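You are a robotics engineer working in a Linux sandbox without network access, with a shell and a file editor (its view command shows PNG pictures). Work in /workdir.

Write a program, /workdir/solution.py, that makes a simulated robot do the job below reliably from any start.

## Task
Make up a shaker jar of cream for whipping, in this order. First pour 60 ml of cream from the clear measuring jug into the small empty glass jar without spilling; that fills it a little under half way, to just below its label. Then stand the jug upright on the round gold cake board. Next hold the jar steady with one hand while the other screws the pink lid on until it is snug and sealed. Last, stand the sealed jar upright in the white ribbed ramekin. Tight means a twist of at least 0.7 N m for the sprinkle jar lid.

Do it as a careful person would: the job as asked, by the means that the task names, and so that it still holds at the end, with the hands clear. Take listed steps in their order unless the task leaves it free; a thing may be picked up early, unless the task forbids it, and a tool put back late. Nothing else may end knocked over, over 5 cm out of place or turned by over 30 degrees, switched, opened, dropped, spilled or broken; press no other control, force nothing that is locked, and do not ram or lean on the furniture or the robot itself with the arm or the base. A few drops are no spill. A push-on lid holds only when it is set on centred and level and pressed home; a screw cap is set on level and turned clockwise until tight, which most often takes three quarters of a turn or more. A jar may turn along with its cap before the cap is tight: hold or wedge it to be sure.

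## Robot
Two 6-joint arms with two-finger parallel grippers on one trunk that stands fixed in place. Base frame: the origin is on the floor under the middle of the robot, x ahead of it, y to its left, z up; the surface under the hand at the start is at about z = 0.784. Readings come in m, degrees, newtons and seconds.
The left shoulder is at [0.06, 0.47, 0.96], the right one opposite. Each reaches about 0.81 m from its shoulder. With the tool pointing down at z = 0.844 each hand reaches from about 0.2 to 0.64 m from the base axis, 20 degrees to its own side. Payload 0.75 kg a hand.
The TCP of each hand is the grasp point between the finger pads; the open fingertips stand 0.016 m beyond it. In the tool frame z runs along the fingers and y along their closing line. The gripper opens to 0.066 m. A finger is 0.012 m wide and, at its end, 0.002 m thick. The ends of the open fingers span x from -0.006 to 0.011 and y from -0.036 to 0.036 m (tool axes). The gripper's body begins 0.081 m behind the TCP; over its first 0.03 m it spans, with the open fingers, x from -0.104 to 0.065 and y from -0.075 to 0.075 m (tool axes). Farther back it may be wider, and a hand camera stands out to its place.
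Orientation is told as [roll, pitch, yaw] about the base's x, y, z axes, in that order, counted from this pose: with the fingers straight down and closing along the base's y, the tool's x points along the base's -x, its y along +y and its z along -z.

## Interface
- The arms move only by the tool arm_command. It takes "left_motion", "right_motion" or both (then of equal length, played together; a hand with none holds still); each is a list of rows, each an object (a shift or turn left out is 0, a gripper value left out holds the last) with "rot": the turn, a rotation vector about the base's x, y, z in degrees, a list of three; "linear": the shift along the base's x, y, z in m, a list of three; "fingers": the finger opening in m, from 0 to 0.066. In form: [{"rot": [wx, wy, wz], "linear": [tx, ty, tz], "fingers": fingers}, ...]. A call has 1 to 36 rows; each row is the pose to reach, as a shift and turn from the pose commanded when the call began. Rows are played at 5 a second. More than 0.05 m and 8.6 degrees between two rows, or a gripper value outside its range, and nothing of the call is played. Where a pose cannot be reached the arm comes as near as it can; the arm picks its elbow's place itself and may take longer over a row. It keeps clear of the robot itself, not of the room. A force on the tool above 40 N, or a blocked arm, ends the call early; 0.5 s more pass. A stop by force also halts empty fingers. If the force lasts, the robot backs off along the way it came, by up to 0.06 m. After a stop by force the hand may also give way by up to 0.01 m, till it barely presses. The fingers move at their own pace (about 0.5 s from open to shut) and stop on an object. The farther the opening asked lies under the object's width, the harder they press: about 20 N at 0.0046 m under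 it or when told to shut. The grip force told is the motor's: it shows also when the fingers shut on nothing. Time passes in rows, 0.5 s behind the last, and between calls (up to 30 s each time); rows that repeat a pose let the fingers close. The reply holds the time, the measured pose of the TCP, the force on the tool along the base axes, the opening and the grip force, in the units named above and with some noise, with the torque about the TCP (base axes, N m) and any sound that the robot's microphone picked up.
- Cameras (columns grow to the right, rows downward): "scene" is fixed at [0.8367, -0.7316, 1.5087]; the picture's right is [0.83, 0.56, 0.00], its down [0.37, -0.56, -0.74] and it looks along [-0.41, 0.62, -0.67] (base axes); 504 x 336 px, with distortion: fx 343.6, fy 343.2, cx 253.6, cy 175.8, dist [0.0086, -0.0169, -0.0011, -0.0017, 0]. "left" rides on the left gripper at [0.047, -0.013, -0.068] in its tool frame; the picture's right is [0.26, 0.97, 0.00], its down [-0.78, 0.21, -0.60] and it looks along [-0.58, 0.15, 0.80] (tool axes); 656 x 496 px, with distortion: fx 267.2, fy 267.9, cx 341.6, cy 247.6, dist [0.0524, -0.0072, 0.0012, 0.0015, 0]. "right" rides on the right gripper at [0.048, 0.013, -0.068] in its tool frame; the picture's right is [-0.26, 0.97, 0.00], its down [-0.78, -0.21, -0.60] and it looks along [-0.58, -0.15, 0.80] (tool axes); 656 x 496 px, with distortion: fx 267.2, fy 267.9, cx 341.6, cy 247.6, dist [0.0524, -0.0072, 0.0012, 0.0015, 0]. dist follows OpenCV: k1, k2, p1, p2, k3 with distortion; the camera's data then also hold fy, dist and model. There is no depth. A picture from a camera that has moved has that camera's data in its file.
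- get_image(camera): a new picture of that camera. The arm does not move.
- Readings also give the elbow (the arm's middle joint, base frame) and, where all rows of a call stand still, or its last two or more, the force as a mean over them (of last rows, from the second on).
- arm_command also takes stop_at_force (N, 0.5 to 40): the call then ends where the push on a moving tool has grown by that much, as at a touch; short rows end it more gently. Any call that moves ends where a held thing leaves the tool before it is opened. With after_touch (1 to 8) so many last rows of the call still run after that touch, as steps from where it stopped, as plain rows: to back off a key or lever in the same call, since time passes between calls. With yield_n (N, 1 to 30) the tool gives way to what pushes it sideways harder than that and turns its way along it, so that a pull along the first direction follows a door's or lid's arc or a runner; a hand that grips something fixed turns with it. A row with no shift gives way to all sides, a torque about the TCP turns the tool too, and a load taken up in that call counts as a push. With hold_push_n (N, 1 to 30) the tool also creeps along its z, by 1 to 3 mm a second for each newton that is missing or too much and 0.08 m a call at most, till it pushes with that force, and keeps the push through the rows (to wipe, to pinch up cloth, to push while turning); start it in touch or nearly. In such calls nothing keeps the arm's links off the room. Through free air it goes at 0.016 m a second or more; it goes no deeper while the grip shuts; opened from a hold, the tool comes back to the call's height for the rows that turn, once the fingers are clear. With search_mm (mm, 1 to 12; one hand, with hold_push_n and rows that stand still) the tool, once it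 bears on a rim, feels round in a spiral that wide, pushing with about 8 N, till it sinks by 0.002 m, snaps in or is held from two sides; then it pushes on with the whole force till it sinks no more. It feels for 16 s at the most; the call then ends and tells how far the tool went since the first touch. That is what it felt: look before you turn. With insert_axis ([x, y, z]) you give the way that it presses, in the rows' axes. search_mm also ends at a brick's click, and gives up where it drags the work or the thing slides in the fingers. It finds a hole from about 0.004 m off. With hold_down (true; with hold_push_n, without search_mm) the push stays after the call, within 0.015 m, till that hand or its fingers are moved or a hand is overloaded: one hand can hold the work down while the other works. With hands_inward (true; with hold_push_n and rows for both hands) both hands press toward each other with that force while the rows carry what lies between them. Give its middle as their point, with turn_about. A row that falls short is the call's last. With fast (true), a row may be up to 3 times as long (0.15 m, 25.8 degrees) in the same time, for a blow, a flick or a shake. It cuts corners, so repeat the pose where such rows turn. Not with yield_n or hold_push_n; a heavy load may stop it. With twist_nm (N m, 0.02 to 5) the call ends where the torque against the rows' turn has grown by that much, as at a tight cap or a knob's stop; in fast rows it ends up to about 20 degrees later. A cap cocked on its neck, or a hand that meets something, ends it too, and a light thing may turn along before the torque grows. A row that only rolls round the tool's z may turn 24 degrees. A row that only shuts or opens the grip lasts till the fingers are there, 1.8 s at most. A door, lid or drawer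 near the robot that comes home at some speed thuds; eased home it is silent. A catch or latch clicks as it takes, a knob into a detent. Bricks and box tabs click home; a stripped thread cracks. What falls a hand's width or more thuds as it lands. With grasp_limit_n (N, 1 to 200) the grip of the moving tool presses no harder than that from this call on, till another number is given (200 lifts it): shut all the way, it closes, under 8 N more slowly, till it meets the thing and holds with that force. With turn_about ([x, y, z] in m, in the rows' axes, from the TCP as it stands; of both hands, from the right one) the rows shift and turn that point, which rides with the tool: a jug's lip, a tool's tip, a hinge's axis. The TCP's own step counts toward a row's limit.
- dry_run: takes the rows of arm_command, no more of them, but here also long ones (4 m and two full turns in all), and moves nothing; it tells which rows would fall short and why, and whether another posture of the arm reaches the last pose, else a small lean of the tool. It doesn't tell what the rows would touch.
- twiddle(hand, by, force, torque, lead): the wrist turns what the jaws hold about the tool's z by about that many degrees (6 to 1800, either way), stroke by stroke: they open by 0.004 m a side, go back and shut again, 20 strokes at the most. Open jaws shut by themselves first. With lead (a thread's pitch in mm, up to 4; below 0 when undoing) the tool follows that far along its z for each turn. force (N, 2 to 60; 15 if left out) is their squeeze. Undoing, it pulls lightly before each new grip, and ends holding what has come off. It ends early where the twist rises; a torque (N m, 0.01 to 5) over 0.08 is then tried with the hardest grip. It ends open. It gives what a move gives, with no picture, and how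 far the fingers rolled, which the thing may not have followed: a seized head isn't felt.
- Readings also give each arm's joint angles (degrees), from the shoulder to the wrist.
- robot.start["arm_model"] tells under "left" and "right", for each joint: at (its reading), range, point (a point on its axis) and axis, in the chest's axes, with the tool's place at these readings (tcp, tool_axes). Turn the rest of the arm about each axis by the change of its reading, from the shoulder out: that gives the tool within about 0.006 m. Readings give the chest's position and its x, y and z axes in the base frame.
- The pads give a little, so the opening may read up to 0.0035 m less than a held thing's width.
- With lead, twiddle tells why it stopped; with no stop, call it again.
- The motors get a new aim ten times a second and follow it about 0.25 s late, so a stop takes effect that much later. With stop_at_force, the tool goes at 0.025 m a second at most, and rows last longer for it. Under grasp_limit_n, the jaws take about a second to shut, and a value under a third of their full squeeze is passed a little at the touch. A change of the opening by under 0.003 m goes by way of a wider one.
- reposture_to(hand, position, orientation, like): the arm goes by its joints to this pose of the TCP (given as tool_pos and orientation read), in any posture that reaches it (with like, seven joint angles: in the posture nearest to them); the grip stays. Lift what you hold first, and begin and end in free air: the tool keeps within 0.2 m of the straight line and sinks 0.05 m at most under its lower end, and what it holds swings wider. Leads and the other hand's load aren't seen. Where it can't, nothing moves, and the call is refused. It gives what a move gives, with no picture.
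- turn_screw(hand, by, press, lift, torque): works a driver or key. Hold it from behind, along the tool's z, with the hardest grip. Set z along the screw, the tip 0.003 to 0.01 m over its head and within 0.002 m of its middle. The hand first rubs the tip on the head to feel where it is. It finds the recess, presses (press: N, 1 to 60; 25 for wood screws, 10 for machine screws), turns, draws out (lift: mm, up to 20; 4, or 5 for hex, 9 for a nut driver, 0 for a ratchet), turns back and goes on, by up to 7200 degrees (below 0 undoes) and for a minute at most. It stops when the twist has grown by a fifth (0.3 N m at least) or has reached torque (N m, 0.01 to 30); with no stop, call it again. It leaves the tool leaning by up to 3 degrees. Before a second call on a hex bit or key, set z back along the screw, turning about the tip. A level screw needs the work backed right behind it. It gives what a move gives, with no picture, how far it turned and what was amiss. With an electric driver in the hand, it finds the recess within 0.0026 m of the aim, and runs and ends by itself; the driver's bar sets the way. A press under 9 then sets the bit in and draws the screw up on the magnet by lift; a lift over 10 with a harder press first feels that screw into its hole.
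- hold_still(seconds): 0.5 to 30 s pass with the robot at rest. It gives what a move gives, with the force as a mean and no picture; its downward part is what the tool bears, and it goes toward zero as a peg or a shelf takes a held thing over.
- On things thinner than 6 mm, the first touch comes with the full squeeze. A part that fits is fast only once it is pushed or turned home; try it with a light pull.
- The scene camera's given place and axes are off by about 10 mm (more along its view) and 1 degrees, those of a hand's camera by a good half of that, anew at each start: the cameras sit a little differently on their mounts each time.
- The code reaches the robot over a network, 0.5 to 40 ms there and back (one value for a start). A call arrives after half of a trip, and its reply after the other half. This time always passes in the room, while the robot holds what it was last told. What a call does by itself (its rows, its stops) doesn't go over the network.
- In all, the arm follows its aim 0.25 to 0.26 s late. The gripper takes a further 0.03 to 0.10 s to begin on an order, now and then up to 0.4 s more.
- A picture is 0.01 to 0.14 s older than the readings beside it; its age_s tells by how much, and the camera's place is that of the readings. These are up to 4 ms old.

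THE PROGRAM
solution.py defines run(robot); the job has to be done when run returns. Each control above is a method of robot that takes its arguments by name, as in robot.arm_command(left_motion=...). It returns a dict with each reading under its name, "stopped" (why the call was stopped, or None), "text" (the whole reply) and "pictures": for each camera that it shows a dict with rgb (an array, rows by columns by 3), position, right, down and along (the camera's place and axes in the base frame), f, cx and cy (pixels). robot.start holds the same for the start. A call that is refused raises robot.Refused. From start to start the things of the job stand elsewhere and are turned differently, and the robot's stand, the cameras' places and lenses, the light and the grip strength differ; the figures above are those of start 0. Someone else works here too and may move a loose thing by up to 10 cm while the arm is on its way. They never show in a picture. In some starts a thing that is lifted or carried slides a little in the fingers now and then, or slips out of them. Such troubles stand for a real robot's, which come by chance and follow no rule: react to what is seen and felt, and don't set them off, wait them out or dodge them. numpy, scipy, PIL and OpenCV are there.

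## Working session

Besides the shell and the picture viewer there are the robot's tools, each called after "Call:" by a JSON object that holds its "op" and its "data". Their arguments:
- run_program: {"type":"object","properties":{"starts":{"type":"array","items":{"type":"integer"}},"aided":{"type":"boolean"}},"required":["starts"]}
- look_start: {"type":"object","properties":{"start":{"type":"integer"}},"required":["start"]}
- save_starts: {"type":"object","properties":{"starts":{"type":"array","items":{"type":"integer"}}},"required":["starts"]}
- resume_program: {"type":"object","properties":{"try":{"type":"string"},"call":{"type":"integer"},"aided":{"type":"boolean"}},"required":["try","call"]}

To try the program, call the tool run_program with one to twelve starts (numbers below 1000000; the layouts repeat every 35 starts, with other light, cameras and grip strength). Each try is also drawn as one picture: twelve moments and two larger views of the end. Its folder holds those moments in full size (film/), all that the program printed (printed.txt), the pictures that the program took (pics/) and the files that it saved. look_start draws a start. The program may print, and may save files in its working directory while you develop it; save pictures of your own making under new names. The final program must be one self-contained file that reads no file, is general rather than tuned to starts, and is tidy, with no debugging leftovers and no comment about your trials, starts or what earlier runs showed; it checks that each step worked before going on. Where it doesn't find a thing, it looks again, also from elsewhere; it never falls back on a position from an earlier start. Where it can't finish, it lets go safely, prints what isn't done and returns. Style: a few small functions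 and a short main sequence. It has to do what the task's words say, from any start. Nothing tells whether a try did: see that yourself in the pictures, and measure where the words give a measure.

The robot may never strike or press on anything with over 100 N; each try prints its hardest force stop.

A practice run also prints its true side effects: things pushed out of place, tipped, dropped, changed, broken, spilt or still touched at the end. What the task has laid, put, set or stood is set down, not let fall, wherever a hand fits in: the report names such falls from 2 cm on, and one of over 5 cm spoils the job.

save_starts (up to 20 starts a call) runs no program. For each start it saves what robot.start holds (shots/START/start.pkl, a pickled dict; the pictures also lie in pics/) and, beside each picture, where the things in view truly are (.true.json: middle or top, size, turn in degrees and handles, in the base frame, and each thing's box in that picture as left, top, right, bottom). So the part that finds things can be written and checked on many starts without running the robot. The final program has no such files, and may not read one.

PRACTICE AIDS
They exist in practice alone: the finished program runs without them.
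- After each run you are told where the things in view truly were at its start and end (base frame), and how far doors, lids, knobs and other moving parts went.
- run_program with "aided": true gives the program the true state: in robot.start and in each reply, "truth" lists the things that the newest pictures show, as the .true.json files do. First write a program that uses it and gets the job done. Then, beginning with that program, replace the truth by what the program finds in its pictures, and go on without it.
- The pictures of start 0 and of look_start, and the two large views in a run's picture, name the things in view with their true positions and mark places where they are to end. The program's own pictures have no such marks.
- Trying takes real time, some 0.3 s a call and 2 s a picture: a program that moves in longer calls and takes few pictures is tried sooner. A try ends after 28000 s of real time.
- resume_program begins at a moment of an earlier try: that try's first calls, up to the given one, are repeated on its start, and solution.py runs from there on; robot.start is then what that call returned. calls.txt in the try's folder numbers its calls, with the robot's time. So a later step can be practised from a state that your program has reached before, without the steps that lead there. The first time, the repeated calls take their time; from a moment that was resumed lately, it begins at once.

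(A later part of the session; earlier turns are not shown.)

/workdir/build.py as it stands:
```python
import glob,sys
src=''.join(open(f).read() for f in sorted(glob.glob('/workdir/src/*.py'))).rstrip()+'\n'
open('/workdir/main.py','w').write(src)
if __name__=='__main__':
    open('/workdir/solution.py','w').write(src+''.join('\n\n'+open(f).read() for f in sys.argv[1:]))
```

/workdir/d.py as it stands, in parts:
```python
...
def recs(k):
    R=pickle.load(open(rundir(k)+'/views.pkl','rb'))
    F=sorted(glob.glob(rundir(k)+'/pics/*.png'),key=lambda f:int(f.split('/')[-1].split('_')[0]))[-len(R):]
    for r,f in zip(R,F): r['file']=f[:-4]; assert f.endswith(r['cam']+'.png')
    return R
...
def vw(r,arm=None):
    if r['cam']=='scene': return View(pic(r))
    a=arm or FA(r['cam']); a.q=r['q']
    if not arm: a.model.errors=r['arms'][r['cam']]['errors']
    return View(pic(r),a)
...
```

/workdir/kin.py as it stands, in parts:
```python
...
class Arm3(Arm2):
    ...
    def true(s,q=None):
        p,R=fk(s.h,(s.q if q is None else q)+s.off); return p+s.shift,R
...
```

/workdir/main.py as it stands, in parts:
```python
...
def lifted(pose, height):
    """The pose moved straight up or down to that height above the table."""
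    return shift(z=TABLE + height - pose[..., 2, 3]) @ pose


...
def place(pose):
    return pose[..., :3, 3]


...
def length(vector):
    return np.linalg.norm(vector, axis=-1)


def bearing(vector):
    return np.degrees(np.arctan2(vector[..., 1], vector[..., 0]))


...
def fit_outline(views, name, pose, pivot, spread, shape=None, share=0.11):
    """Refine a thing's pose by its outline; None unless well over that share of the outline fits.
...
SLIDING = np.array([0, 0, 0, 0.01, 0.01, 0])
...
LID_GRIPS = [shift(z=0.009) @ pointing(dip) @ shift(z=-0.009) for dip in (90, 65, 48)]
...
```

```bash
cd /workdir && ls && cat dbg.py && cat sim.py && cat d.py fake.py sh.py sc.sh
```

```text
__pycache__
ba.py
build.py
d.py
dbg.py
dev.py
e1.py
ed.py
fake.py
kfit.py
kfit2.py
kin.py
lay.py
main.py
mont.py
pics
pnp.py
rect.py
runs
sc.sh
sh.py
shots
sim.py
slide.py
solution.py
src
start0
t1.py
t10.py
t11.py
t12.py
t13.py
t14.py
t15.py
t15b.py
t16.py
t2.py
t3.py
t4.py
t5.py
t6.py
t7.py
t8.py
t9.py
tmp
import sys, pickle, time, traceback, os
np.set_printoptions(suppress=True, linewidth=250, precision=1)
_N = {'measuring jug': 'jug', 'sprinkle jar': 'jar', 'sprinkle jar lid': 'lid', 'cake board': 'board', 'ramekin': 'ramekin', 'candle cup': 'cup'}
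_S = dict(n=0, truth={}, views=[], cell=None, t0=time.time())
_O = open('o.txt', 'w', buffering=1)
def _p(*a): print(*a, file=_O)
def _stack():
    return '>'.join( f.name for f in traceback.extract_stack() if f.filename == _stack.__code__.co_filename and not f.name.startswith(('_', '<')) and f.name not in ('run', 'call', 'play', 'follow', 'trace', 'attempt'))
def _truth(r):
    out = []
    for t in r.get('truth') or []:
        n = _N.get(t['name'])
        if n:
            v = (*t['centre'], t['yaw'], t['tilt'])
            if _S['truth'].get(n) != v: out.append(f"{n}({v[0]*1000:.0f},{v[1]*1000:.0f},{v[2]*1000-784:.0f} y{v[3]:.0f} t{v[4]})")
            _S['truth'][n] = v
    return ' '.join(out)
_C = {'jug': (0.0147, 0, 0.0725), 'jar': (0, 0, .0465), 'shaker': (0, 0, .0465), 'lid': (0, 0, .0075), 'board': (0, 0, 0), 'ramekin': (0, 0, .023)}
def _bel(n, pose):
    c = place(pose @ shift(*_C[n])) * 1000
    return f"~{n}({c[0]:.1f},{c[1]:.1f},{c[2]-784:.1f} y{bearing(pose[:2,0]):.1f} t{np.degrees(np.arccos(min(1,pose[2,2]))):.1f})"
class _R:
    def __init__(s, r): s.r = r; s.start = r.start; s.Refused = r.Refused
    def __getattr__(s, name):
        def _f(**k):
            _S['n'] += 1
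            r = getattr(s.r, name)(**k)
            h = k.get('hand') or k.get('camera') or ('left' if 'left_motion' in k else 'right' if 'right_motion' in k else '')
            extra = [x for x in r['text'].split('\n') if x and not x.startswith(('left_', 'right_', 'chest', 'clock', 'stops so')) and 'joints allow' not in x and name != 'get_image']
            m = ''; c = _S['cell']
            if h in ('left', 'right') and name != 'get_image':
                c.reply = r; a = getattr(c, h)
                m = f"rows {len(k.get(h+'_motion',[]))} p {place(a.pose)*1000-[0,0,784]} q6 {a.q[5]:.0f} gap {a.gap*1000:.1f} {r[h+'_grip_force']:.0f}N tz {r[h+'_wrist_torque'][2]:.2f} " + (_bel(a.load, a.load_pose) if a.load else '')
            tr = _truth(r)
            if name != 'hold_still' or tr or r.get('stopped'): _p(_S['n'], r.get('clock'), h[:1], _stack(), m, tr, r.get('stopped') or '', ' | '.join(extra)[:200])
            return r
        return _f
_ci = Cell.__init__
def _init(s, robot):
    _S['cell'] = s; _ci(s, robot)
    if os.path.exists('/workdir/tmp/resume.txt') and robot.start['clock'] > 0:
        f = open('/workdir/tmp/resume.txt').read().strip(); d, arms, n = pickle.load(open(f, 'rb')); vars(s).update(d); _S['n'] = n
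        for a, (v, e) in zip(s.arms, arms): vars(a).update(v); a.model.errors = e
Cell.__init__ = _init
def _save(tag):
    c = _S['cell']
    pickle.dump(({k: v for k, v in vars(c).items() if k not in ('robot', 'reply', 'arms', 'left', 'right')}, [({k: v for k, v in vars(a).items() if k not in ('cell', 'model')}, a.model.errors) for a in c.arms], _S['n']), open(f"state_{_S['n']}_{tag}.pkl", 'wb'))
_cv = Cell.view
def _view(s, arm=None, *a, **k):
    v = _cv(s, arm, *a, **k)
    _S['views'].append(dict(n=_S['n'], cam=arm.side if arm else 'scene', tag=_stack(), pose=v.pose, q=v.q, things=dict(s.things), truth=dict(_S['truth']), clock=s.reply['clock'], cream=CREAM - JAR_AREA * (s.level - JAR_FLOOR),
                            arms={a.side: dict(pose=a.pose, load=a.load, grip=a.grip, errors=a.model.errors, gap=a.gap) for a in s.arms}))
    return v
Cell.view = _view
def _wrap(name, before=None, after=None):
    f = globals().get(name)
    if f is None: return
    def _g(*a, **k):
        if before and before(*a, **k) == 'skip': return
        r = f(*a, **k)
        if after: after(r, *a, **k)
        return r
    _g.__doc__ = f.__doc__; globals()[name] = _g
def _desc(p):
    g = [f'{k[:-6]}{i}' for k, v in list(globals().items()) if k.endswith('_GRIPS') for i, x in enumerate(v) if x is p.grip]
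    return f"   PLAN {p.name} {p.arm.side} {p.bend:+.0f} {g} {place(p.start)[:2]*1000}->{place(p.goal)[:2]*1000} turn {wrap(bearing(p.goal[:2,0])-bearing(p.start[:2,0])):.0f} h{p.height*1000:.0f} r{p.room*1000:.0f}"
_wrap('calibrate', after=lambda r, *a: _p('   CALIB', {k: round(float(v), 2) for k, v in r.items()}, *[(x.model.errors / Model.SPREAD) for x in _S['cell'].arms]))
_wrap('take_stock', after=lambda r, c, *a: _p('   STOCK', *[_bel(n, p) for n, p in c.things.items()], 'clutter', (c.clutter * 1000).round().astype(int).tolist(), '\n   TRUE', _S['truth']))
_wrap('fit_outline', after=lambda r, v, n, pose, *a, **k: _p('   FIT', n, fit_outline.last[:2], fit_outline.last[2] * [1, 1, 1, 1e3, 1e3, 1e3], _bel(n, r) if r is not None else 'NONE'))
_wrap('pick_up', before=lambda c, p, *a: _p(_desc(p)))
_wrap('carry', before=lambda p, *a: _p(_desc(p)))
_wrap('cream_level', after=lambda r, *a: _p(f'   LEVEL {r*1000:.1f}'))
_fo = Arm.follow; _S['follow'] = []
def _follow(s, path, *a, **k):
    d = dict(side=s.side, q0=s.q, path=np.array(path), sag=s.sag.copy(), fr=s.friction.copy(), load=s.load, tag=_stack()); r = _fo(s, path, *a, **k); d.update(q=s.q, n=_S['n']); _S['follow'].append(d); return r
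Arm.follow = _follow
_STEPS = ['look_around', 'pour_cream', 'park_jug', 'screw_lid', 'seat_jar']
def _step(name):
    def _b(*a):
        if _S.get('skip') and _S['skip'] != name: return 'skip'
        _S['skip'] = None; _p('STEP', name, f"real {time.time()-_S['t0']:.0f}s"); _save(name)
    _wrap(name, before=_b)
for _x in _STEPS: _step(_x)
STEPS = tuple((w, globals()[f.__name__], d) for w, f, d in STEPS)
_ti = Trouble.__init__
Trouble.__init__ = lambda s, *a: (_ti(s, *a), _p('TROUBLE', *a, '@', _stack()))[0]
_run = run
def run(robot):
    if robot.start['clock'] > 0: _S['skip'] = open('/workdir/tmp/resume.txt').read().strip()[:-4].split('state_')[1].split('_', 1)[1]
    _p(_truth(robot.start))
    try: _run(_R(robot))
    except Exception: _p(traceback.format_exc()[-900:]); print(traceback.format_exc()[-200:])
    _p('END', _S['n'], f"real {time.time()-_S['t0']:.0f}s", _S['truth'])
    pickle.dump(_S['follow'], open('follow.pkl', 'wb'))
    pickle.dump(_S['views'], open('views.pkl', 'wb'))
"""Kinematic stand-in with stubbed perception: tests planning and recovery logic only."""
import sys,os,io,contextlib,time,json
os.environ['OMP_NUM_THREADS']=os.environ['OPENBLAS_NUM_THREADS']='1'
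import numpy as np
from d import truth
def one(s,seed,slip=0):
    G={'__name__':'sol'}; os.makedirs(f'/workdir/tmp/sim{s}',exist_ok=True); os.chdir(f'/workdir/tmp/sim{s}')
    exec(compile(open('/workdir/main.py').read(),'solution.py','exec'),G); g=type('g',(),{k:staticmethod(v) if callable(v) else v for k,v in G.items() if not k.startswith('__')})
    rng=np.random.default_rng([s,seed]); t=truth(s%35)
    ap=[x for cam in('left','right','scene') for x in json.load(open(f'/workdir/shots/{s%35}/pics/000_{cam}.true.json'))['things'] if 'apron' in x['name']]
    if 'cup' not in t: t['cup']=(t['board']+t['ramekin'])/2+(.08,.03)
    T={n:g.on_table(t[n],t['yaw'] if n=='jug' else 0) for n in('board','ramekin','jug','jar','lid')}
    clutter=np.array([(*t['cup'],.027,.06)]+[(*a['centre'][:2],.17,.1) for a in ap[:1]])
    rad={'board':.085,'ramekin':.045,'jug':.085,'jar':.026,'shaker':.026,'lid':.022}
    S=dict(level=.002,turn=0,victim=rng.choice(['jug','jar','jar','lid','ramekin','board']) if seed else None,notes=[],clock=0,slip=slip)
    class R:
        class Refused(Exception): pass
        def __init__(s): s.q={h:g.PARKED.copy() for h in('left','right')}; s.cmd={h:s.q[h]+g.SAG for h in s.q}; s.gap={h:.066 for h in s.q}; s.held={}; s.start=s.rep()
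        def rep(s,stopped=None):
            r={'stopped':stopped,'text':'','clock':S['clock']}; S['clock']+=1
            for h,q in s.q.items():
                p=g.forward(h,q); r[h+'_tool_pos']=g.place(p); r[h+'_orientation']=g.Rotation.from_matrix((p@g.pointing(90))[:3,:3]).as_euler('xyz',degrees=True)
                r[h+'_joint angles']=np.insert(q*g.JOINT_SIGNS[h],2,0); r[h+'_finger_gap']=s.gap[h]; r[h+'_grip_force']=0; r[h+'_wrist_torque']=[0,0,0]
            return r
        def go(s,h,cmd,free=False):
            s.cmd[h]=cmd; s.q[h]=cmd-g.SAG if free else np.clip(s.q[h],cmd-g.SAG-g.FRICTION,cmd-g.SAG+g.FRICTION); p=g.forward(h,s.q[h]); loads=[n for n,_ in s.held.values()]
            if h in s.held and s.held[h][0] in T and loads.count(s.held[h][0])==1: T[s.held[h][0]]=p@s.held[h][1]
            if 'lid' in loads and 'jar' in T and g.length(g.place(T['lid'])-g.place(T['jar'])-.08*g.UP)<.004:
                T['shaker']=T.pop('jar'); del T['lid']; s.held={k:('shaker',np.linalg.inv(g.forward(k,s.q[k]))@T['shaker']) for k in s.held}
            v=S['victim']
            if v in T and v not in loads and g.length(g.place(p)-g.place(T[v])-.05*g.UP)<.16:
                balls=np.concatenate([G['all_balls'](a) for a in G['_S']['cell'].arms])
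                for k in range(100):
                    a=rng.uniform(0,6.3); x=g.place(T[v])[:2]+rng.uniform(.03,.1)*np.array([np.cos(a),np.sin(a)])
                    if x[0]>.2+rad[v] and all(g.length(x-g.place(T[m])[:2])>rad[v]+rad[m]+.015 for m in T if m!=v) and (g.length(clutter[:,:2]-x)>clutter[:,2]+rad[v]).all() and g.clearance(balls,np.array([[*x,rad[v],g.KINDS[v].top]]),())>0:
                        T[v]=g.on_table(x,g.bearing(T[v][:2,0])+rng.uniform(-15,15)); S['notes'].append(f'<{v}>'); break
                S['victim']=None
            if h in s.held and S['slip'] and T[s.held[h][0]][2,3]>g.TABLE+.012 and T[s.held[h][0]][2,2]>.99 and rng.random()<.01:
                n=s.held.pop(h)[0]; s.gap[h]=0; s.drop(n); S['slip']-=1; S['notes'].append(f'<slip {n}>'); return 'the held thing left the tool'
        def drop(s,n): T[n]=g.on_table(g.place(T[n]),g.bearing(T[n][:2,0]),G['_S']['cell'].floor(n,g.place(T[n])[:2]))
        def reposture_to(s,hand,position,orientation,like): s.go(hand,np.delete(like,2)*g.JOINT_SIGNS[hand]+getattr(G['_S']['cell'],hand).sag,True); return s.rep()
        def hold_still(s,seconds): return s.rep()
        def get_image(s,camera): return {**s.rep(),'pictures':{camera:None}}
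        def arm_command(s,left_motion=None,right_motion=None,twist_nm=None,**k):
            for h,rows in(('left',left_motion),('right',right_motion)):
                b=prev=g.forward(h,s.cmd[h])
                for row in rows or []:
                    p=g.nudge(row['rot'],g.place(b)+row['linear']); p[:3,:3]=p[:3,:3]@b[:3,:3]; rv=g.rotation_between(prev,p)
                    if g.length(g.place(p)-g.place(prev))>.05 or g.length(rv)>8.6 and not(g.length(rv)<24 and g.length(np.cross(rv,p[:3,2]))<.1): S['notes'].append('<ROW TOO LONG>')
                    prev=p; c=g.inverse(h,p,np.sign(s.cmd[h][4])); q6=s.q[h][5]
                    if np.isnan(c).any(): return s.rep('out of reach')
                    if why:=s.go(h,c): s.cmd[h]=s.q[h]; return s.rep(why)
                    if twist_nm:
                        S['turn']+=s.q[h][5]-q6
                        if S['turn']>240+37*twist_nm: s.cmd[h]=s.q[h]; return s.rep('the torque grew')
                    if 'fingers' in row:
                        if row['fingers']>0:
                            s.gap[h]=row['fingers']
                            if h in s.held:
                                n=s.held.pop(h)[0]
                                if T[n][2,3]>g.TABLE+.02: S['notes'].append(f'<DROPPED {n}>')
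                                s.drop(n)
                        elif h not in s.held:
                            s.gap[h]=0; p=g.forward(h,s.q[h])
                            for n,pt,w in(('jug',(.09,0,.11),.005),('jar',(0,0,.05),.05),('lid',(0,0,.015),.042),('shaker',(0,0,.1),.042),('shaker',(0,0,.05),.05)):
                                if n in T and g.length(g.place(T[n]@g.shift(*pt))-g.place(p))<.024: s.held[h]=n,np.linalg.inv(p)@T[n]; s.gap[h]=w; break
            tilt=np.degrees(np.arccos(min(1,T['jug'][2,2]))); new=.002+(tilt-64)*.007
            if new>S['level']:
                S['level']=new
                if g.length((g.place(T['jug']@g.shift(*g.LIP))-g.place(T['jar']))[:2])>.012 and '<SPILL>' not in S['notes']: S['notes'].append('<SPILL>')
            return s.rep()
    class V:
        def __init__(s,p,arm=None): s.q=arm.q if arm else None; s.pose=arm.pose@g.shift(*g.LENS_AT) if arm else np.eye(4); s.colour=np.zeros((9,9,3),np.float32)
        def project(s,p): return p[...,:2]
    def search(views,name,near=(.48,-.03),span=.42): return g.place(T[name])[:2] if name in T and (np.abs(g.place(T[name])[:2]-near)<span).all() and T[name][2,3]<g.TABLE+.02 else None
    def fit_outline(views,name,pose,*a,**k):
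        G['fit_outline'].last=0,0,np.zeros(6)
        if name in T and g.length(d:=g.place(T[name])-g.place(pose))<.012: return g.shift(*d)@pose
    G.update(View=V,search=search,fit_outline=fit_outline,calibrate=lambda *a:{'a':0},handle_match=lambda v,p:p[:,:2,0]@T['jug'][:2,0],cream_level=lambda *a:S['level'],
        table_map=lambda *a:(np.array([(x,y) for x in np.arange(.27,.8,.03) for y in np.arange(-.4,.4,.03)]),clutter))
    exec(compile(open('/workdir/dbg.py').read().replace("pickle.dump(","(lambda *a:0)("),'solution.py','exec'),G)
    out=io.StringIO(); t0=time.time()
    with contextlib.redirect_stdout(out): G['run'](R())
    o=out.getvalue().replace('Starting afresh: ','').replace('\n',' '); ok='The sealed' in o
    moves=[l.split()[1] for l in open('o.txt') if 'PLAN' in l][::2]
    return ok and not any(n[1].isupper() for n in S['notes']),f"{s} {S['clock']} {time.time()-t0:.0f}s {','.join(moves)} {' '.join(S['notes'])} {o.split('The sealed')[0][:330]}"+('' if ok else str({n:g.place(p)[:2].round(2).tolist() for n,p in T.items()}))
if __name__=='__main__':
    from multiprocessing import Pool
    seed=int(sys.argv[1]); ss=eval(sys.argv[2]); res=Pool(2).starmap(one,[(s,seed,int(os.environ.get('SLIP',0))) for s in ss],1)
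    for ok,l in res:
        if not ok or len(sys.argv)>3: print('ok ' if ok else 'BAD',l)
    print(sum(r[0] for r in res),'of',len(res))
import sys; sys.path.insert(0,'/workdir')
import build
from main import *
import main, pickle, json, time, glob
np.set_printoptions(suppress=True,linewidth=220,precision=3)
NAMES={'measuring jug':'jug','sprinkle jar':'jar','sprinkle jar lid':'lid','cake board':'board','ramekin':'ramekin','candle cup':'cup'}
def tr(things):
    o={}
    for t in things:
        if t['name'] in NAMES:
            c=np.array(t['centre'][:2])
            if t['name']=='measuring jug': y=np.radians(t['yaw']); c=c-.0147*np.array([np.cos(y),np.sin(y)]); o['yaw']=t['yaw']
            o[NAMES[t['name']]]=c
    return o
def truth(s): return tr([t for c in ('left','right','scene') for t in json.load(open(f'/workdir/shots/{s}/pics/000_{c}.true.json'))['things']])
def start(s): return pickle.load(open(f'/workdir/shots/{s}/start.pkl','rb'))
def false(F,k=3):
    F=np.nan_to_num(F); L,a,b=F[...,0],F[...,1]*k,F[...,2]*k; g=L-(a-b)/3
    return np.clip(np.dstack([g-b,g,g+a])*170,0,255).astype(np.uint8)
def tile(ims,cols,out='/workdir/tmp/a.png',sc=1):
    H=max(i.shape[0] for i in ims);W=max(i.shape[1] for i in ims); M=np.zeros((-(-len(ims)//cols)*H,cols*W,3),np.uint8)
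    for k,i in enumerate(ims): r,c=divmod(k,cols); M[r*H:r*H+i.shape[0],c*W:c*W+i.shape[1]]=i
    cv2.imwrite(out,M if sc==1 else cv2.resize(M,None,fx=sc,fy=sc,interpolation=cv2.INTER_AREA if sc<1 else cv2.INTER_CUBIC))
def readq(h,r):
    qr=np.delete(r[h+'_joint angles'],2)*JOINT_SIGNS[h]; o=r[h+'_orientation']
    q=inverse(h,shift(*r[h+'_tool_pos'])@turn('z',o[2])@turn('y',o[1])@turn('x',o[0])@pointing(90),np.sign(qr[4]))
    return q if np.abs(q-qr).max()<.3 else qr
class FA:
    def __init__(s,h): s.model=Model(h); s.side=h
def mkviews(log):
    A={h:FA(h) for h in('left','right')}; V=[]
    for h,q,r,g in log: A[h].q=readq(h,r); V.append(View(g['pictures'][h],A[h]))
    return A,V
def rundir(k): return sorted(glob.glob(f'/workdir/runs/*{k}'))[-1] if not str(k)[:3].isdigit() or '_' in str(k) else sorted(glob.glob(f'/workdir/runs/{k}*'))[-1]
def recs(k):
    R=pickle.load(open(rundir(k)+'/views.pkl','rb'))
    F=sorted(glob.glob(rundir(k)+'/pics/*.png'),key=lambda f:int(f.split('/')[-1].split('_')[0]))[-len(R):]
    for r,f in zip(R,F): r['file']=f[:-4]; assert f.endswith(r['cam']+'.png')
    return R
def pic(r):
    p=json.load(open(r['file']+'.json')); p['rgb']=cv2.imread(r['file']+'.png')[...,::-1]; return p
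def vw(r,arm=None):
    if r['cam']=='scene': return View(pic(r))
    a=arm or FA(r['cam']); a.q=r['q']
    if not arm: a.model.errors=r['arms'][r['cam']]['errors']
    return View(pic(r),a)
def crop(v,point,half,size=400,k=1.2,upright=True):
    c,u=v.project(np.array([point,point+.01*UP])); S=size/2/(v.scale(point)*half)
    a=np.arctan2(*(u-c)[::-1])+np.pi/2 if upright else 0; R=S*np.array([[np.cos(a),np.sin(a)],[-np.sin(a),np.cos(a)]]); M=np.c_[R,size/2-R@c]
    im=cv2.warpAffine(false(v.colour,k),M,(size,size),flags=cv2.INTER_CUBIC)
    def dots(px,col=(0,0,255)):
        for x in np.reshape(px,(-1,2)): cv2.circle(im,tuple((M@[*x,1]).round().astype(int)),1,col,-1)
    return im,dots
from d import *
class Fake:
    class Refused(Exception): pass
    def __init__(s):
        s.q={h:PARKED.copy() for h in('left','right')}; s.gap={h:.066 for h in s.q}; s.start=s.rep()
    def rep(s):
        r={'stopped':None,'text':''}
        for h,q in s.q.items():
            p=forward(h,q); r[h+'_tool_pos']=place(p); r[h+'_orientation']=Rotation.from_matrix((p@pointing(90))[:3,:3]).as_euler('xyz',degrees=True)
            r[h+'_joint angles']=np.insert(q*JOINT_SIGNS[h],2,0); r[h+'_finger_gap']=s.gap[h]
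        return r
def fakecell(s,rng=None):
    t=truth(s); c=Cell(Fake()); ap=[x for cam in('left','right','scene') for x in json.load(open(f'/workdir/shots/{s}/pics/000_{cam}.true.json'))['things'] if 'apron' in x['name'] ]
    rad={'board':.085,'ramekin':.045,'jug':.075,'jar':.026,'lid':.022,'cup':.022}
    if 'cup' not in t: t['cup']=(t['board']+t['ramekin'])/2+(.08,.03)
    if rng is not None:
        n=rng.choice(['jug','jar','lid','ramekin','board'])
        for k in range(100):
            a=rng.uniform(0,6.3); p=t[n]+rng.uniform(.03,.1)*np.array([np.cos(a),np.sin(a)])
            if p[0]>.2+rad[n] and all(length(p-t[m])>rad[n]+rad[m]+.02 for m in rad if m!=n): t[n]=p; break
        t['yaw']=rng.uniform(-180,180)
    for n in ['board','ramekin','jug','jar','lid']: c.things[n]=on_table(t[n],t['yaw'] if n=='jug' else 0)
    c.clutter=np.array([(*t['cup'],.027,.06)]+[(*a['centre'][:2],.15,.1) for a in ap[:1]])
    c.free_spots=np.array([(x,y) for x in np.arange(.255,.8,.03) for y in np.arange(-.42,.4,.03)]); c.calibrated=True
    return c
def load_state(run,tag='pour_cream'):
    c=Cell(Fake()); d,arms,n=pickle.load(open(sorted(glob.glob(rundir(run)+f'/state_*{tag}*.pkl'),key=lambda f:int(f.split('state_')[1].split('_')[0]))[-1],'rb')); vars(c).update(d)
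    for a,(v,e) in zip(c.arms,arms): vars(a).update(v); a.model.errors=e; c.robot.q[a.side]=a.aim
    c.reply=c.robot.rep(); return c
import sys,re,glob
k=sys.argv[1]; f=sorted(glob.glob(f'/workdir/runs/*{k}'))[-1]+'/o.txt'; a=int(sys.argv[2]) if len(sys.argv)>2 else 0; b=int(sys.argv[3]) if len(sys.argv)>3 else 9999; n=0
for l in open(f):
    m=re.match(r'(\d+) ',l)
    if m: n=int(m[1])
    if a<=n<=b and not re.search(r'view\s*$',l) and (len(sys.argv)>4 or not re.search(r'travel>\w+ .* tz \S+\s*$',l)):
        l=re.sub(r'(\w+>)+(\w+>\w+)',r'\2',l); l=l.replace('np.int64',''); l=re.sub(r' +',' ',l).replace('rows ','r'); print(l.rstrip()[:230])
# screwing digest
awk '/set_lid_on>carry/{p=1} /STEP look/{p=0} p' runs/$1/o.txt | grep "FIT\|twist\|set_lid_on>glide\|TROUB\|stopped\|tighten" | grep -v "regrip>" | sed -E 's/(\w+>)+(\w+)/\2/; s/ +/ /g; s/rows /r/; s/stopped in row ([0-9]+).*torque grew.*/STOP\1/' | cut -c1-${2:-170}
```

```bash
cd /workdir && nproc && ls runs | tail -12 && for r in runs/019* runs/018* runs/017*; do echo $r; grep STOCK $r/o.txt | sed 's/.*clutter//' | cut -c1-260; done
```

```text
2
017_start6
018_start0
018_start11
018_start27
018_start3
018_start34
018_start6
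019_start0
019_start11
019_start27
019_start34
019_start6
runs/019_start0
 [[742, 52, 27, 60], [294, 317, 49, 100], [359, 317, 58, 100], [421, 325, 40, 100], [456, 355, 38, 100], [283, 353, 31, 100], [433, 387, 38, 100], [465, 413, 38, 100], [424, 450, 50, 100], [468, 473, 39, 100], [419, 494, 37, 100], [462, 523, 35, 100], [476, 55
 [[252, 47, 28, 60], [742, 50, 32, 60], [765, 70, 2, 60], [322, 321, 50, 100], [394, 320, 64, 100], [440, 340, 45, 100], [461, 376, 45, 100], [352, 370, 52, 100], [410, 379, 34, 100], [445, 427, 48, 100], [464, 464, 38, 100], [431, 472, 47, 100], [445, 487, 13
 [[745, 53, 26, 60], [822, 244, 43, 100], [796, 291, 37, 100], [835, 308, 41, 100], [300, 316, 55, 100], [373, 310, 52, 100], [428, 320, 37, 100], [459, 360, 38, 100], [830, 344, 42, 100], [851, 353, 26, 100], [265, 356, 38, 100], [433, 388, 44, 100], [475, 39
 [[649, -460, 44, 100], [695, -457, 44, 100], [663, -423, 46, 100], [561, -107, 50, 100], [607, -89, 39, 100], [865, -72, 32, 60], [550, -67, 35, 100], [594, -61, 28, 100], [866, -12, 33, 100], [868, 44, 34, 60], [753, 46, 45, 60], [712, 70, 26, 60], [869, 113
 [[498, -488, 46, 100], [422, -473, 59, 100], [363, -465, 40, 100], [458, -438, 38, 100], [408, -423, 41, 100], [450, -410, 2, 100], [853, 16, 46, 100], [809, 52, 64, 100], [744, 57, 34, 60], [860, 76, 47, 100], [782, 78, 31, 100], [869, 111, 27, 100], [882, 2
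 [[668, -490, 32, 60], [710, -490, 17, 60], [741, 51, 29, 60], [860, 78, 19, 60], [870, 228, 23, 60], [314, 309, 45, 100], [279, 333, 32, 100], [437, 337, 47, 100], [459, 388, 43, 100], [406, 399, 36, 100], [443, 439, 56, 100], [474, 470, 41, 100], [413, 478, 
 [[473, -465, 47, 100], [534, -463, 52, 100], [594, -463, 52, 100], [634, -452, 41, 100], [494, -417, 49, 100], [558, -406, 50, 100], [618, -406, 50, 100], [659, -394, 38, 100], [550, -368, 39, 100], [594, -351, 46, 100], [646, -345, 48, 100], [591, -311, 41, 
 [[371, -474, 38, 100], [418, -464, 45, 100], [575, -463, 53, 100], [620, -465, 38, 100], [388, -430, 35, 100], [543, -413, 39, 100], [589, -422, 21, 100], [545, -385, 2, 100], [650, -356, 36, 60], [517, -61, 54, 100], [549, -31, 40, 100], [483, -20, 38, 100],
 [[509, -467, 41, 100], [564, -463, 52, 100], [622, -458, 55, 100], [684, -458, 52, 100], [732, -461, 44, 100], [524, -409, 49, 100], [587, -404, 48, 100], [643, -405, 52, 100], [694, -426, 10, 100], [550, -356, 55, 100], [600, -347, 37, 100], [583, -306, 48, 
 [[421, -470, 37, 100], [465, -458, 36, 100], [596, -463, 60, 100], [548, -445, 61, 100], [466, -424, 24, 100], [588, -425, 21, 100], [623, -337, 42, 100], [590, -298, 29, 100], [521, -61, 53, 100], [483, -22, 40, 100], [545, -26, 38, 100], [508, 3, 45, 100], 
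 [[506, -469, 38, 100], [559, -463, 52, 100], [616, -461, 48, 100], [662, -440, 41, 100], [536, -412, 41, 100], [583, -406, 50, 100], [639, -394, 53, 100], [682, -389, 38, 100], [549, -357, 43, 100], [619, -356, 37, 100], [666, -345, 35, 100], [523, -66, 51, 1
 [[378, -478, 35, 100], [431, -470, 45, 100], [489, -468, 52, 100], [548, -467, 51, 100], [606, -462, 54, 100], [616, -417, 41, 100], [450, -416, 51, 100], [518, -416, 51, 100], [561, -407, 38, 100], [621, -356, 68, 100], [533, -379, 26, 100], [610, -317, 31, 
runs/019_start11
 [[877, 62, 32, 60], [882, 94, 14, 60], [678, 130, 29, 60], [880, 177, 33, 60], [896, 237, 40, 60], [871, 317, 32, 60], [306, 320, 60, 100], [392, 316, 37, 100], [440, 331, 34, 100], [267, 350, 16, 60], [464, 389, 42, 100], [875, 378, 23, 60], [422, 433, 51, 1
 [[400, -495, 17, 60], [840, 110, 42, 100], [678, 130, 26, 60], [804, 147, 44, 100], [845, 173, 43, 100], [800, 183, 30, 100], [860, 228, 32, 100], [860, 288, 32, 60], [297, 319, 41, 60], [860, 333, 19, 60], [413, 350, 53, 100], [465, 360, 38, 100], [308, 349,
 [[529, -466, 42, 100], [584, -463, 52, 100], [643, -463, 51, 100], [686, -455, 39, 100], [542, -408, 51, 100], [608, -406, 50, 100], [661, -403, 42, 100], [555, -359, 59, 100], [632, -356, 37, 100], [527, -304, 36, 100], [539, -259, 25, 60], [465, -56, 46, 10
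 [[313, 5, 55, 100], [245, 27, 37, 100], [351, 42, 44, 100], [270, 57, 44, 100], [241, 93, 39, 100], [359, 75, 17, 100], [267, 133, 46, 100], [681, 130, 44, 60], [235, 157, 22, 100], [305, 152, 13, 100], [280, 329, 41, 60], [403, 367, 57, 100], [255, 357, 13, 
runs/019_start27
 [[720, 7, 26, 60], [883, 152, 29, 60], [313, 272, 59, 100], [397, 267, 35, 100], [439, 281, 34, 100], [270, 302, 24, 60], [462, 336, 37, 100], [466, 393, 44, 100], [411, 415, 53, 100], [461, 454, 54, 100], [471, 492, 24, 100], [665, 595, 17, 60]] 
 [[307, -504, 34, 100], [316, -448, 36, 100], [328, -403, 38, 100], [400, -381, 51, 100], [352, -356, 41, 100], [399, -322, 62, 100], [341, -306, 36, 100], [449, -297, 39, 100], [384, -289, 34, 100], [458, -266, 21, 100], [494, -186, 24, 60], [406, -46, 49, 10
 [[325, -459, 43, 100], [339, -411, 46, 100], [290, -402, 35, 100], [321, -367, 54, 100], [720, 6, 29, 60], [295, 254, 38, 60], [408, 265, 27, 60], [286, 289, 21, 60], [402, 332, 34, 100], [459, 343, 42, 100], [471, 391, 42, 100], [411, 402, 44, 100], [453, 44
 [[368, -348, 48, 60], [304, -306, 47, 100], [281, -270, 39, 100], [304, -237, 37, 100], [308, -210, 15, 60], [709, -3, 35, 60], [740, 14, 25, 60], [325, 185, 34, 100], [309, 253, 57, 100], [379, 252, 52, 100], [432, 258, 43, 100], [275, 292, 39, 100], [452, 2
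 [[628, -543, 17, 60], [336, -411, 37, 100], [426, -394, 43, 100], [303, -356, 69, 100], [444, -350, 44, 100], [389, -340, 38, 100], [275, -335, 36, 60], [420, -301, 56, 100], [322, -310, 37, 100], [368, -284, 39, 100], [390, -254, 46, 100], [720, 6, 32, 60], 
 [[473, -448, 46, 100], [422, -423, 46, 100], [339, -401, 59, 100], [440, -401, 40, 100], [297, -381, 33, 100], [384, -382, 38, 100], [338, -367, 15, 100], [721, 5, 32, 60], [745, 25, 2, 60], [326, 247, 54, 100], [391, 254, 53, 100], [443, 264, 44, 100], [307,
 [[445, -429, 48, 100], [399, -389, 55, 100], [461, -381, 37, 100], [378, -347, 39, 100], [432, -338, 42, 100], [287, -302, 37, 100], [404, -297, 67, 100], [441, -282, 38, 100], [326, -270, 44, 100], [397, -240, 48, 100], [333, -232, 40, 100], [369, -209, 40, 
 [[615, -545, 18, 60], [433, -504, 52, 100], [424, -455, 41, 100], [446, -452, 30, 100], [718, 6, 29, 60], [312, 262, 50, 100], [373, 282, 52, 100], [435, 288, 46, 100], [288, 296, 21, 100], [461, 333, 41, 100], [359, 324, 35, 100], [405, 335, 36, 100], [458, 
 [[440, -542, 19, 60], [720, 7, 26, 60], [302, 268, 49, 100], [374, 265, 69, 100], [423, 275, 40, 100], [287, 306, 31, 100], [454, 331, 50, 100], [470, 377, 40, 100], [409, 390, 53, 100], [371, 418, 37, 100], [457, 430, 50, 100], [407, 458, 45, 100], [462, 481
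 [[325, -419, 37, 100], [325, -364, 36, 100], [304, -334, 30, 60], [880, 8, 32, 60], [720, 7, 26, 60], [883, 63, 28, 60], [883, 145, 31, 60], [304, 257, 45, 100], [378, 258, 54, 100], [431, 271, 42, 100], [341, 296, 54, 100], [445, 304, 39, 100], [396, 303, 25
runs/019_start34
 [[683, 33, 28, 60], [362, 260, 61, 100], [439, 268, 34, 100], [283, 283, 38, 60], [472, 326, 44, 100], [451, 369, 53, 100], [480, 400, 41, 100], [413, 418, 45, 100], [463, 448, 50, 100], [434, 469, 37, 100], [476, 486, 31, 100]] 
 [[267, -59, 42, 100], [309, -40, 42, 100], [266, -5, 35, 100], [312, 4, 36, 100], [688, 30, 41, 60], [285, 25, 14, 100], [655, 55, 2, 60], [396, 338, 55, 100], [462, 350, 46, 100], [364, 372, 35, 100], [431, 389, 44, 100], [484, 409, 53, 100], [558, 429, 51, 
 [[274, -346, 35, 100], [288, -298, 42, 100], [267, -262, 40, 100], [306, -238, 49, 100], [267, -211, 35, 100], [314, -199, 36, 100], [288, -180, 16, 100], [680, 33, 26, 60], [395, 259, 58, 60], [333, 261, 14, 60], [456, 275, 22, 60], [455, 350, 59, 100], [396
 [[353, -479, 34, 100], [376, -429, 34, 100], [391, -383, 30, 60], [684, 32, 27, 60], [880, 88, 32, 60], [880, 133, 19, 60], [376, 268, 50, 100], [427, 286, 41, 100], [464, 310, 52, 100], [367, 300, 31, 100], [405, 308, 8, 100], [459, 423, 45, 100], [475, 461,
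 [[870, -72, 32, 60], [870, -30, 17, 60], [680, 33, 29, 60], [880, 63, 23, 60], [430, 263, 22, 60], [268, 284, 25, 60], [460, 364, 47, 100], [405, 402, 48, 100], [478, 410, 40, 100], [901, 413, 33, 60], [442, 443, 56, 100], [396, 447, 32, 100], [472, 476, 41, 
runs/019_start6
 [[680, 104, 34, 60], [703, 123, 6, 60], [319, 313, 57, 100], [403, 308, 38, 100], [454, 323, 34, 100], [274, 342, 22, 60], [472, 393, 51, 100], [452, 429, 55, 100], [493, 438, 41, 100], [408, 463, 35, 100], [465, 484, 48, 100], [480, 524, 38, 100], [440, 510,
 [[687, 110, 25, 60], [735, 283, 50, 100], [796, 301, 50, 100], [838, 323, 39, 100], [445, 320, 17, 60], [736, 334, 38, 100], [779, 358, 46, 100], [827, 380, 46, 100], [778, 410, 37, 100], [424, 425, 42, 100], [475, 430, 47, 100], [828, 432, 37, 100], [808, 46
 [[451, -469, 59, 100], [513, -463, 40, 100], [412, -428, 38, 100], [477, -412, 56, 100], [529, -404, 39, 100], [431, -378, 41, 100], [502, -357, 56, 100], [556, -333, 47, 100], [465, -318, 40, 100], [594, -305, 42, 100], [507, -294, 55, 100], [559, -266, 51, 
 [[444, -472, 37, 100], [494, -463, 52, 100], [546, -461, 44, 100], [467, -412, 38, 100], [518, -406, 50, 100], [562, -397, 41, 100], [485, -354, 43, 100], [542, -351, 50, 100], [581, -360, 39, 100], [507, -300, 49, 100], [550, -311, 39, 100], [521, -247, 53, 
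 [[685, 107, 29, 60], [877, 278, 33, 60], [328, 310, 58, 100], [410, 307, 36, 100], [448, 316, 18, 60], [880, 319, 20, 60], [273, 343, 30, 60], [480, 395, 37, 100], [885, 375, 17, 60], [483, 443, 38, 100], [427, 452, 37, 100], [465, 490, 53, 100], [479, 519, 1
 [[449, -457, 41, 100], [504, -453, 52, 100], [555, -451, 44, 100], [464, -398, 49, 100], [526, -396, 49, 100], [478, -344, 59, 100], [537, -368, 6, 100], [473, -307, 31, 100], [686, 110, 28, 60], [318, 310, 56, 100], [384, 313, 41, 100], [448, 341, 56, 100], 
 [[687, 108, 24, 60], [325, 305, 17, 60], [412, 331, 49, 100], [458, 340, 41, 100], [392, 374, 39, 100], [433, 389, 48, 100], [459, 469, 50, 100], [491, 494, 39, 100], [460, 516, 37, 100], [489, 534, 20, 100], [710, 610, 21, 60], [790, 638, 15, 60]] 
 [[677, 103, 35, 60], [706, 117, 20, 60], [311, 309, 50, 100], [379, 310, 62, 100], [442, 312, 37, 100], [478, 341, 28, 100], [293, 343, 34, 100], [462, 426, 55, 100], [414, 454, 38, 100], [476, 474, 37, 100], [451, 499, 37, 100], [481, 520, 23, 100]] 
runs/018_start0
runs/018_start11
runs/018_start27
runs/018_start3
runs/018_start34
runs/018_start6
runs/017_start0
 [[876, 39, 35, 60], [742, 52, 27, 60], [880, 87, 22, 60], [883, 185, 26, 60], [295, 317, 51, 100], [359, 315, 53, 100], [418, 327, 50, 100], [455, 355, 38, 100], [281, 353, 32, 100], [315, 345, 2, 100], [406, 374, 32, 100], [453, 408, 51, 100], [466, 452, 40,
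 [[742, 50, 32, 60], [250, 53, 23, 60], [324, 321, 53, 100], [402, 318, 67, 100], [444, 347, 48, 100], [360, 365, 59, 100], [467, 383, 40, 100], [417, 388, 35, 100], [452, 432, 42, 100], [456, 478, 41, 100], [476, 492, 41, 100], [470, 524, 20, 60]] 
 [[747, 53, 29, 60], [304, 316, 56, 100], [378, 311, 45, 100], [430, 323, 40, 100], [266, 354, 37, 100], [459, 364, 37, 100], [428, 388, 34, 100], [464, 422, 39, 100], [441, 463, 47, 100], [480, 479, 38, 100], [832, 488, 35, 60], [453, 517, 55, 100], [843, 524
runs/017_start11
 [[875, 55, 25, 60], [678, 130, 29, 60], [878, 178, 32, 60], [880, 213, 13, 60], [869, 310, 34, 60], [307, 320, 59, 100], [392, 316, 37, 100], [440, 332, 34, 100], [873, 373, 49, 60], [267, 350, 16, 60], [463, 389, 41, 100], [869, 391, 14, 60], [442, 433, 55, 
 [[353, -495, 32, 60], [398, -495, 19, 60], [838, 115, 45, 100], [676, 130, 27, 60], [801, 152, 42, 100], [849, 171, 37, 100], [812, 185, 32, 100], [297, 318, 34, 60], [415, 339, 46, 100], [860, 333, 19, 60], [452, 360, 36, 100], [313, 346, 26, 60], [428, 395,
runs/017_start2
 [[592, 45, 26, 60], [883, 143, 20, 60], [314, 314, 57, 100], [397, 311, 37, 100], [445, 326, 34, 100], [265, 358, 26, 60], [452, 375, 44, 100], [877, 370, 26, 60], [458, 436, 51, 100], [407, 470, 41, 100], [480, 481, 38, 100], [444, 511, 53, 100], [480, 543, 
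 [[240, -247, 19, 60], [597, 43, 35, 60], [322, 307, 38, 60], [388, 305, 32, 60], [435, 315, 17, 60], [473, 399, 56, 100], [408, 406, 33, 100], [499, 445, 44, 100], [450, 441, 37, 100], [499, 475, 24, 100]] 
 [[819, -36, 47, 100], [760, -8, 52, 100], [703, 13, 50, 100], [829, 18, 37, 100], [784, 35, 55, 100], [602, 45, 36, 60], [844, 53, 11, 100], [346, 309, 34, 60], [398, 315, 34, 100], [448, 395, 55, 100], [489, 433, 42, 100], [404, 435, 45, 100], [447, 465, 50,
 [[592, 44, 27, 60], [345, 316, 62, 100], [282, 323, 33, 100], [421, 324, 53, 100], [460, 346, 38, 100], [333, 358, 42, 100], [394, 367, 37, 100], [451, 383, 39, 100], [810, 377, 25, 60], [467, 432, 41, 100], [433, 463, 25, 60], [475, 495, 17, 60]] 
 [[715, -425, 28, 60], [588, 42, 34, 60], [607, 67, 10, 60], [549, 272, 40, 100], [568, 317, 48, 100], [309, 315, 52, 100], [384, 317, 47, 100], [437, 325, 49, 100], [523, 337, 56, 100], [466, 358, 58, 100], [691, 366, 49, 100], [593, 370, 55, 100], [385, 359,
 [[845, -195, 43, 100], [806, -152, 54, 100], [858, -136, 38, 100], [761, -112, 54, 100], [835, -104, 54, 100], [718, -84, 50, 100], [868, -62, 36, 100], [780, -90, 2, 100], [869, -8, 32, 100], [873, 49, 34, 60], [599, 46, 35, 60], [625, 63, 16, 60], [874, 82,
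runs/017_start27
 [[720, 7, 26, 60], [883, 152, 28, 60], [322, 269, 62, 100], [411, 269, 36, 100], [447, 298, 40, 100], [268, 301, 29, 60], [461, 338, 43, 100], [420, 323, 10, 100], [463, 399, 43, 100], [394, 417, 39, 100], [443, 450, 56, 100], [473, 481, 42, 100], [448, 497, 
runs/017_start34
 [[685, 33, 26, 60], [358, 260, 61, 100], [436, 268, 36, 100], [282, 285, 35, 60], [468, 307, 40, 100], [260, 310, 2, 60], [468, 350, 36, 100], [481, 393, 39, 100], [415, 412, 40, 100], [460, 438, 48, 100], [446, 467, 45, 100], [485, 477, 38, 100]] 
runs/017_start6
 [[687, 108, 31, 60], [885, 170, 17, 60], [323, 311, 58, 100], [405, 307, 35, 100], [454, 325, 36, 100], [908, 333, 17, 60], [276, 341, 24, 60], [472, 372, 35, 100], [468, 426, 52, 100], [479, 467, 41, 100], [415, 461, 35, 100], [456, 496, 41, 100], [486, 523,
 [[690, 108, 26, 60], [736, 286, 47, 100], [793, 300, 53, 100], [837, 319, 37, 100], [745, 340, 38, 100], [788, 360, 49, 100], [833, 376, 41, 100], [786, 409, 38, 100], [421, 421, 43, 100], [473, 430, 50, 100], [823, 434, 42, 100], [488, 473, 43, 100], [435, 4
```

```bash
cd /workdir && bash sc.sh 019_start6 200; echo; bash sc.sh 019_start34 200 | tail -22
```

```text
 FIT lid (73, 102) [0. 0.1 0. 1.5 0.7 0.5] ~lid(341.9,69.6,118.7 y108.1 t0.1)
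 FIT jar (36, 75) [ 0. 0. 0. -2.9 -2.6 -1.4] ~jar(343.0,67.9,45.3 y0.0 t0.0)
389 538.9 l glide r7 p [341.3 70.7 116.1] q6 -159 gap 42.7 23N tz -0.03 ~lid(341.2,68.7,105.2 y108.0 t0.4) lid(335,73,105 y64 t1) 
394 547.0 l glide r11 p [343.6 68.8 104.8] q6 -159 gap 42.7 23N tz -0.03 ~lid(343.7,66.6,93.8 y108.0 t0.9) lid(337,71,94 y63 t12) 
395 549.5 l twist r10 p [342.9 68.9 105.2] q6 -80 gap 42.7 22N tz 0.14 jar(337,72,46 y-134 t0) lid(336,71,95 y-16 t13) 
400 560.2 l twist r10 p [343.1 69.8 100.9] q6 -80 gap 42.7 24N tz 0.07 jar(337,73,47 y-134 t1) lid(337,73,92 y-94 t0) 
408 574.8 l twist r10 p [343.4 70.9 100.7] q6 -80 gap 42.7 22N tz 0.07 jar(336,73,47 y-134 t0) lid(336,73,91 y-173 t0) 
413 585.5 l twist r10 p [343.2 71.3 100. ] q6 -79 gap 42.5 23N tz 0.11 jar(336,74,48 y-134 t0) lid(336,73,91 y107 t0) 
417 593.3 l twist r10 p [342.7 70.6 100.4] q6 -135 gap 42.5 23N tz -0.47 lid(336,73,90 y83 t0) STOP4
423 603.9 l twist r6 p [342.9 67.6 103. ] q6 -113 gap 42.5 23N tz 0.59 jar(334,65,49 y-171 t7) lid(336,70,91 y38 t7) 
431 616.5 l twist r6 p [345.3 66.6 99.9] q6 -140 gap 42.7 22N tz -0.44 jar(338,59,48 y-177 t7) lid(339,65,91 y32 t7) STOP4

 FIT lid (86, 107) [ 0.1 -0.7 0. -0.1 0.4 1.3] ~lid(397.3,24.7,117.3 y47.9 t0.5)
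 FIT jar (33, 80) [ 0. 0. 0. 2.8 -2.7 0.9] ~jar(399.4,21.9,48.7 y0.0 t0.0)
260 338.4 l glide r6 p [400. 21.5 114.8] q6 -101 gap 42.6 34N tz 0.03 ~lid(399.7,20.8,104.6 y47.9 t0.1) lid(397,26,104 y-117 t1) 
265 346.4 l glide r10 p [398.9 23.8 102.3] q6 -101 gap 42.6 33N tz 0.03 ~lid(398.7,23.0,92.1 y47.9 t0.4) jar(395,27,46 y-94 t1) lid(396,28,92 y-117 t1) 
266 348.9 l twist r10 p [399.9 23.7 101.9] q6 -22 gap 42.6 33N tz 0.08 jar(396,27,47 y-94 t2) lid(397,28,91 y164 t2) 
272 360.7 l twist r10 p [399.4 23.2 101.5] q6 -22 gap 42.6 34N tz -0.01 jar(396,28,48 y-94 t1) lid(397,28,92 y84 t1) 
280 374.9 l twist r10 p [399. 23.8 100. ] q6 -22 gap 42.6 32N tz 0.07 jar(396,29,50 y-94 t1) lid(397,28,93 y4 t2) 
288 388.7 l twist r10 p [397.4 22.2 100.7] q6 -75 gap 42.1 33N tz -0.57 jar(394,26,49 y-101 t2) lid(395,27,92 y-23 t2) STOP4
294 398.5 l twist r6 p [394.1 17.7 102.4] q6 -70 gap 42.3 33N tz -0.57 jar(389,21,50 y-123 t3) lid(391,22,93 y-56 t3) STOP5
```

```bash
cd /workdir && python -c "
import json; print(json.load(open('shots/0/pics/000_scene.true.json'))['things'][:2])"; cat > t17.py <<'E'
from d import *
np.set_printoptions(precision=1)
for k in sorted(glob.glob('runs/01[5-9]*'))+sorted(glob.glob('runs/02*')):
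    k=k[5:]
    try: R=recs(k)
    except Exception as e: continue
    L=[r for r in R if 'set_lid_on' in r['tag'] and 'make_room' not in r['tag']]
    if not L: continue
    print(k)
    for r in L:
        v=vw(r); t=np.array(r['truth']['jar'][:2]); known=r['things']['jar']; tag=r['tag'].split('set_lid_on>')[1]
        s=f"  {r['n']} {r['cam'][0]} {tag:28s} known {(place(known)[:2]-t)*1e3}"
        p=fit_outline([v],'jar',lifted(known,0),lifted(known,0),SLIDING)
        if p is not None: s+=f" fit {(place(p)[:2]-t)*1e3} {fit_outline.last[:2]} from {bearing(place(p)-place(v.pose)):.0f} d{length(place(p)-place(v.pose)):.2f}"
        a=r['arms']['left']
        if a['load']=='lid':
            tl=np.array(r['truth']['lid'][:2]); nom=a['pose']@np.linalg.inv(LID_GRIPS[0]); s+=f" | lid nominal {(place(nom)[:2]-tl)*1e3}"
            p=fit_outline([v],'lid',nom,a['pose'],np.array([0,0,0,.004,.002,.004]))
            if p is not None: s+=f" fit {(place(p)[:2]-tl)*1e3} dz {(place(p)[2]+.0075-r['truth']['lid'][2])*1e3:.1f}"
        if r['cam']=='left' or a['load']: print(s)
E
python t17.py
```

```text
[{'name': 'measuring jug', 'centre': [0.352, -0.231, 0.856], 'size': [0.173, 0.12, 0.145], 'yaw': 57.0, 'tilt': 0, 'foot_top_z': [0.784, 0.929], 'handles': [[0.395, -0.163, 0.863]], 'box': [185, 155, 249, 219]}, {'name': 'sprinkle jar', 'centre': [0.542, -0.04, 0.83], 'size': [0.052, 0.052, 0.093], 'yaw': 31.0, 'tilt': 0, 'foot_top_z': [0.784, 0.877], 'box': [302, 168, 322, 199]}]
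019_start27
  227 l grasp                        known [2.4 3.8] fit [2.6 3.5] (82, 90) from -146 d0.27
  231 l grasp>views_of               known [2.4 3.8] fit [2.6 3.6] (79, 90) from -146 d0.27
  237 l views_of                     known [2.4 3.8] fit [3.1 3.6] (68, 89) from -146 d0.27
  245 l pick_up>grasp                known [3.4 2.8]
  248 l pick_up>grasp>views_of       known [3.4 2.8]
  255 l pick_up>views_of             known [3.4 2.8] | lid nominal [3.3 4.5] fit [2.5 3.8] dz 0.7
  261 r views_of                     known [3.4 2.8] | lid nominal [3.6 3.6] fit [2.5 2.9] dz -1.7
  263 l views_of                     known [3.4 2.8] | lid nominal [3.5 3.6] fit [2.9 2.8] dz 0.7
  331 l grasp                        known [2.2 3.9] fit [2.8 4. ] (81, 90) from -146 d0.28
  336 l grasp>views_of               known [2.2 3.9] fit [2.9 4. ] (80, 90) from -146 d0.28
  342 l views_of                     known [3.2 3.9] fit [2.7 3.8] (77, 88) from -146 d0.28
  350 l pick_up>grasp                known [3.  3.9]
  355 l pick_up>grasp>views_of       known [4.  3.9]
  363 l pick_up>views_of             known [4.  3.9] | lid nominal [3.1 2.3] fit [2.9 2.9] dz 1.5
  367 r views_of                     known [4.  3.9] | lid nominal [3.6 2.2]
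  369 l views_of                     known [4.  3.9] | lid nominal [3.7 2.3] fit [2.9 2.4] dz 1.3
  473 l grasp                        known [2.8 3.5] fit [3.5 3.7] (82, 90) from -146 d0.27
  477 l grasp>views_of               known [2.8 3.5] fit [3.5 3.8] (80, 90) from -146 d0.27
  483 l views_of                     known [2.8 2.5] fit [2.9 3.1] (66, 86) from -147 d0.27
  491 l pick_up>grasp                known [3.1 3.3] fit [-1.1  5.3] (23, 30) from 167 d0.21
  495 l pick_up>grasp>views_of       known [3.1 3.3]
  504 l pick_up>views_of             known [3.1 3.3] | lid nominal [3.1 4. ] fit [2.4 3.3] dz 0.9
  511 r views_of                     known [3.1 3.3] | lid nominal [3.4 3.4] fit [2.4 3. ] dz -1.9
  513 l views_of                     known [3.1 3.3] | lid nominal [3.6 3.2] fit [2.8 2.7] dz 1.2
019_start34
  223 l grasp                        known [ 3.4 -3.7] fit [ 2.9 -3.9] (70, 90) from -86 d0.27
  228 l grasp>views_of               known [ 3.4 -3.7] fit [ 2.8 -4. ] (70, 85) from -86 d0.27
  234 l views_of                     known [ 3.4 -3.7] fit [ 3.1 -3.8] (73, 81) from -86 d0.27
  242 l pick_up>grasp                known [ 1.6 -3.4]
  245 l pick_up>grasp>views_of       known [ 1.6 -3.4]
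  252 l pick_up>views_of             known [ 1.6 -3.4] | lid nominal [ 4.5 -3.9] fit [ 5.1 -4.9] dz 2.1
  257 r views_of                     known [ 1.6 -3.4] fit [ 0.8 -5. ] (29, 33) from 23 d0.08 | lid nominal [ 2.3 -4.6] fit [ 1.6 -4.6] dz -0.2
  259 l views_of                     known [ 1.6 -3.4] fit [ 5.7 -5.1] (22, 49) from 54 d0.21 | lid nominal [ 2.3 -4.7] fit [ 1.8 -5.8] dz 1.3
019_start6
  352 l grasp                        known [ 6.8 -2.4] fit [ 6.7 -2.8] (82, 90) from -138 d0.27
  355 l grasp>views_of               known [ 6.8 -2.4] fit [ 6.8 -2.8] (83, 90) from -138 d0.27
  361 l views_of                     known [ 5.8 -2.4] fit [ 7.1 -2.8] (76, 84) from -138 d0.27
  369 l pick_up>grasp                known [ 8.9 -2.5]
  372 l pick_up>grasp>views_of       known [ 8.9 -2.5]
  378 l pick_up>views_of             known [ 8.9 -2.5] | lid nominal [ 8.5 -3.5] fit [ 8.2 -3.4] dz 0.1
  386 r views_of                     known [ 8.9 -2.5] fit [ 5.3 -3.3] (29, 29) from 83 d0.08 | lid nominal [ 6.9 -1.4] fit [ 6.  -1.5] dz -0.4
  388 l views_of                     known [ 8.9 -2.5] | lid nominal [ 6.9 -1.4] fit [ 7.  -3.5] dz 0.0
```

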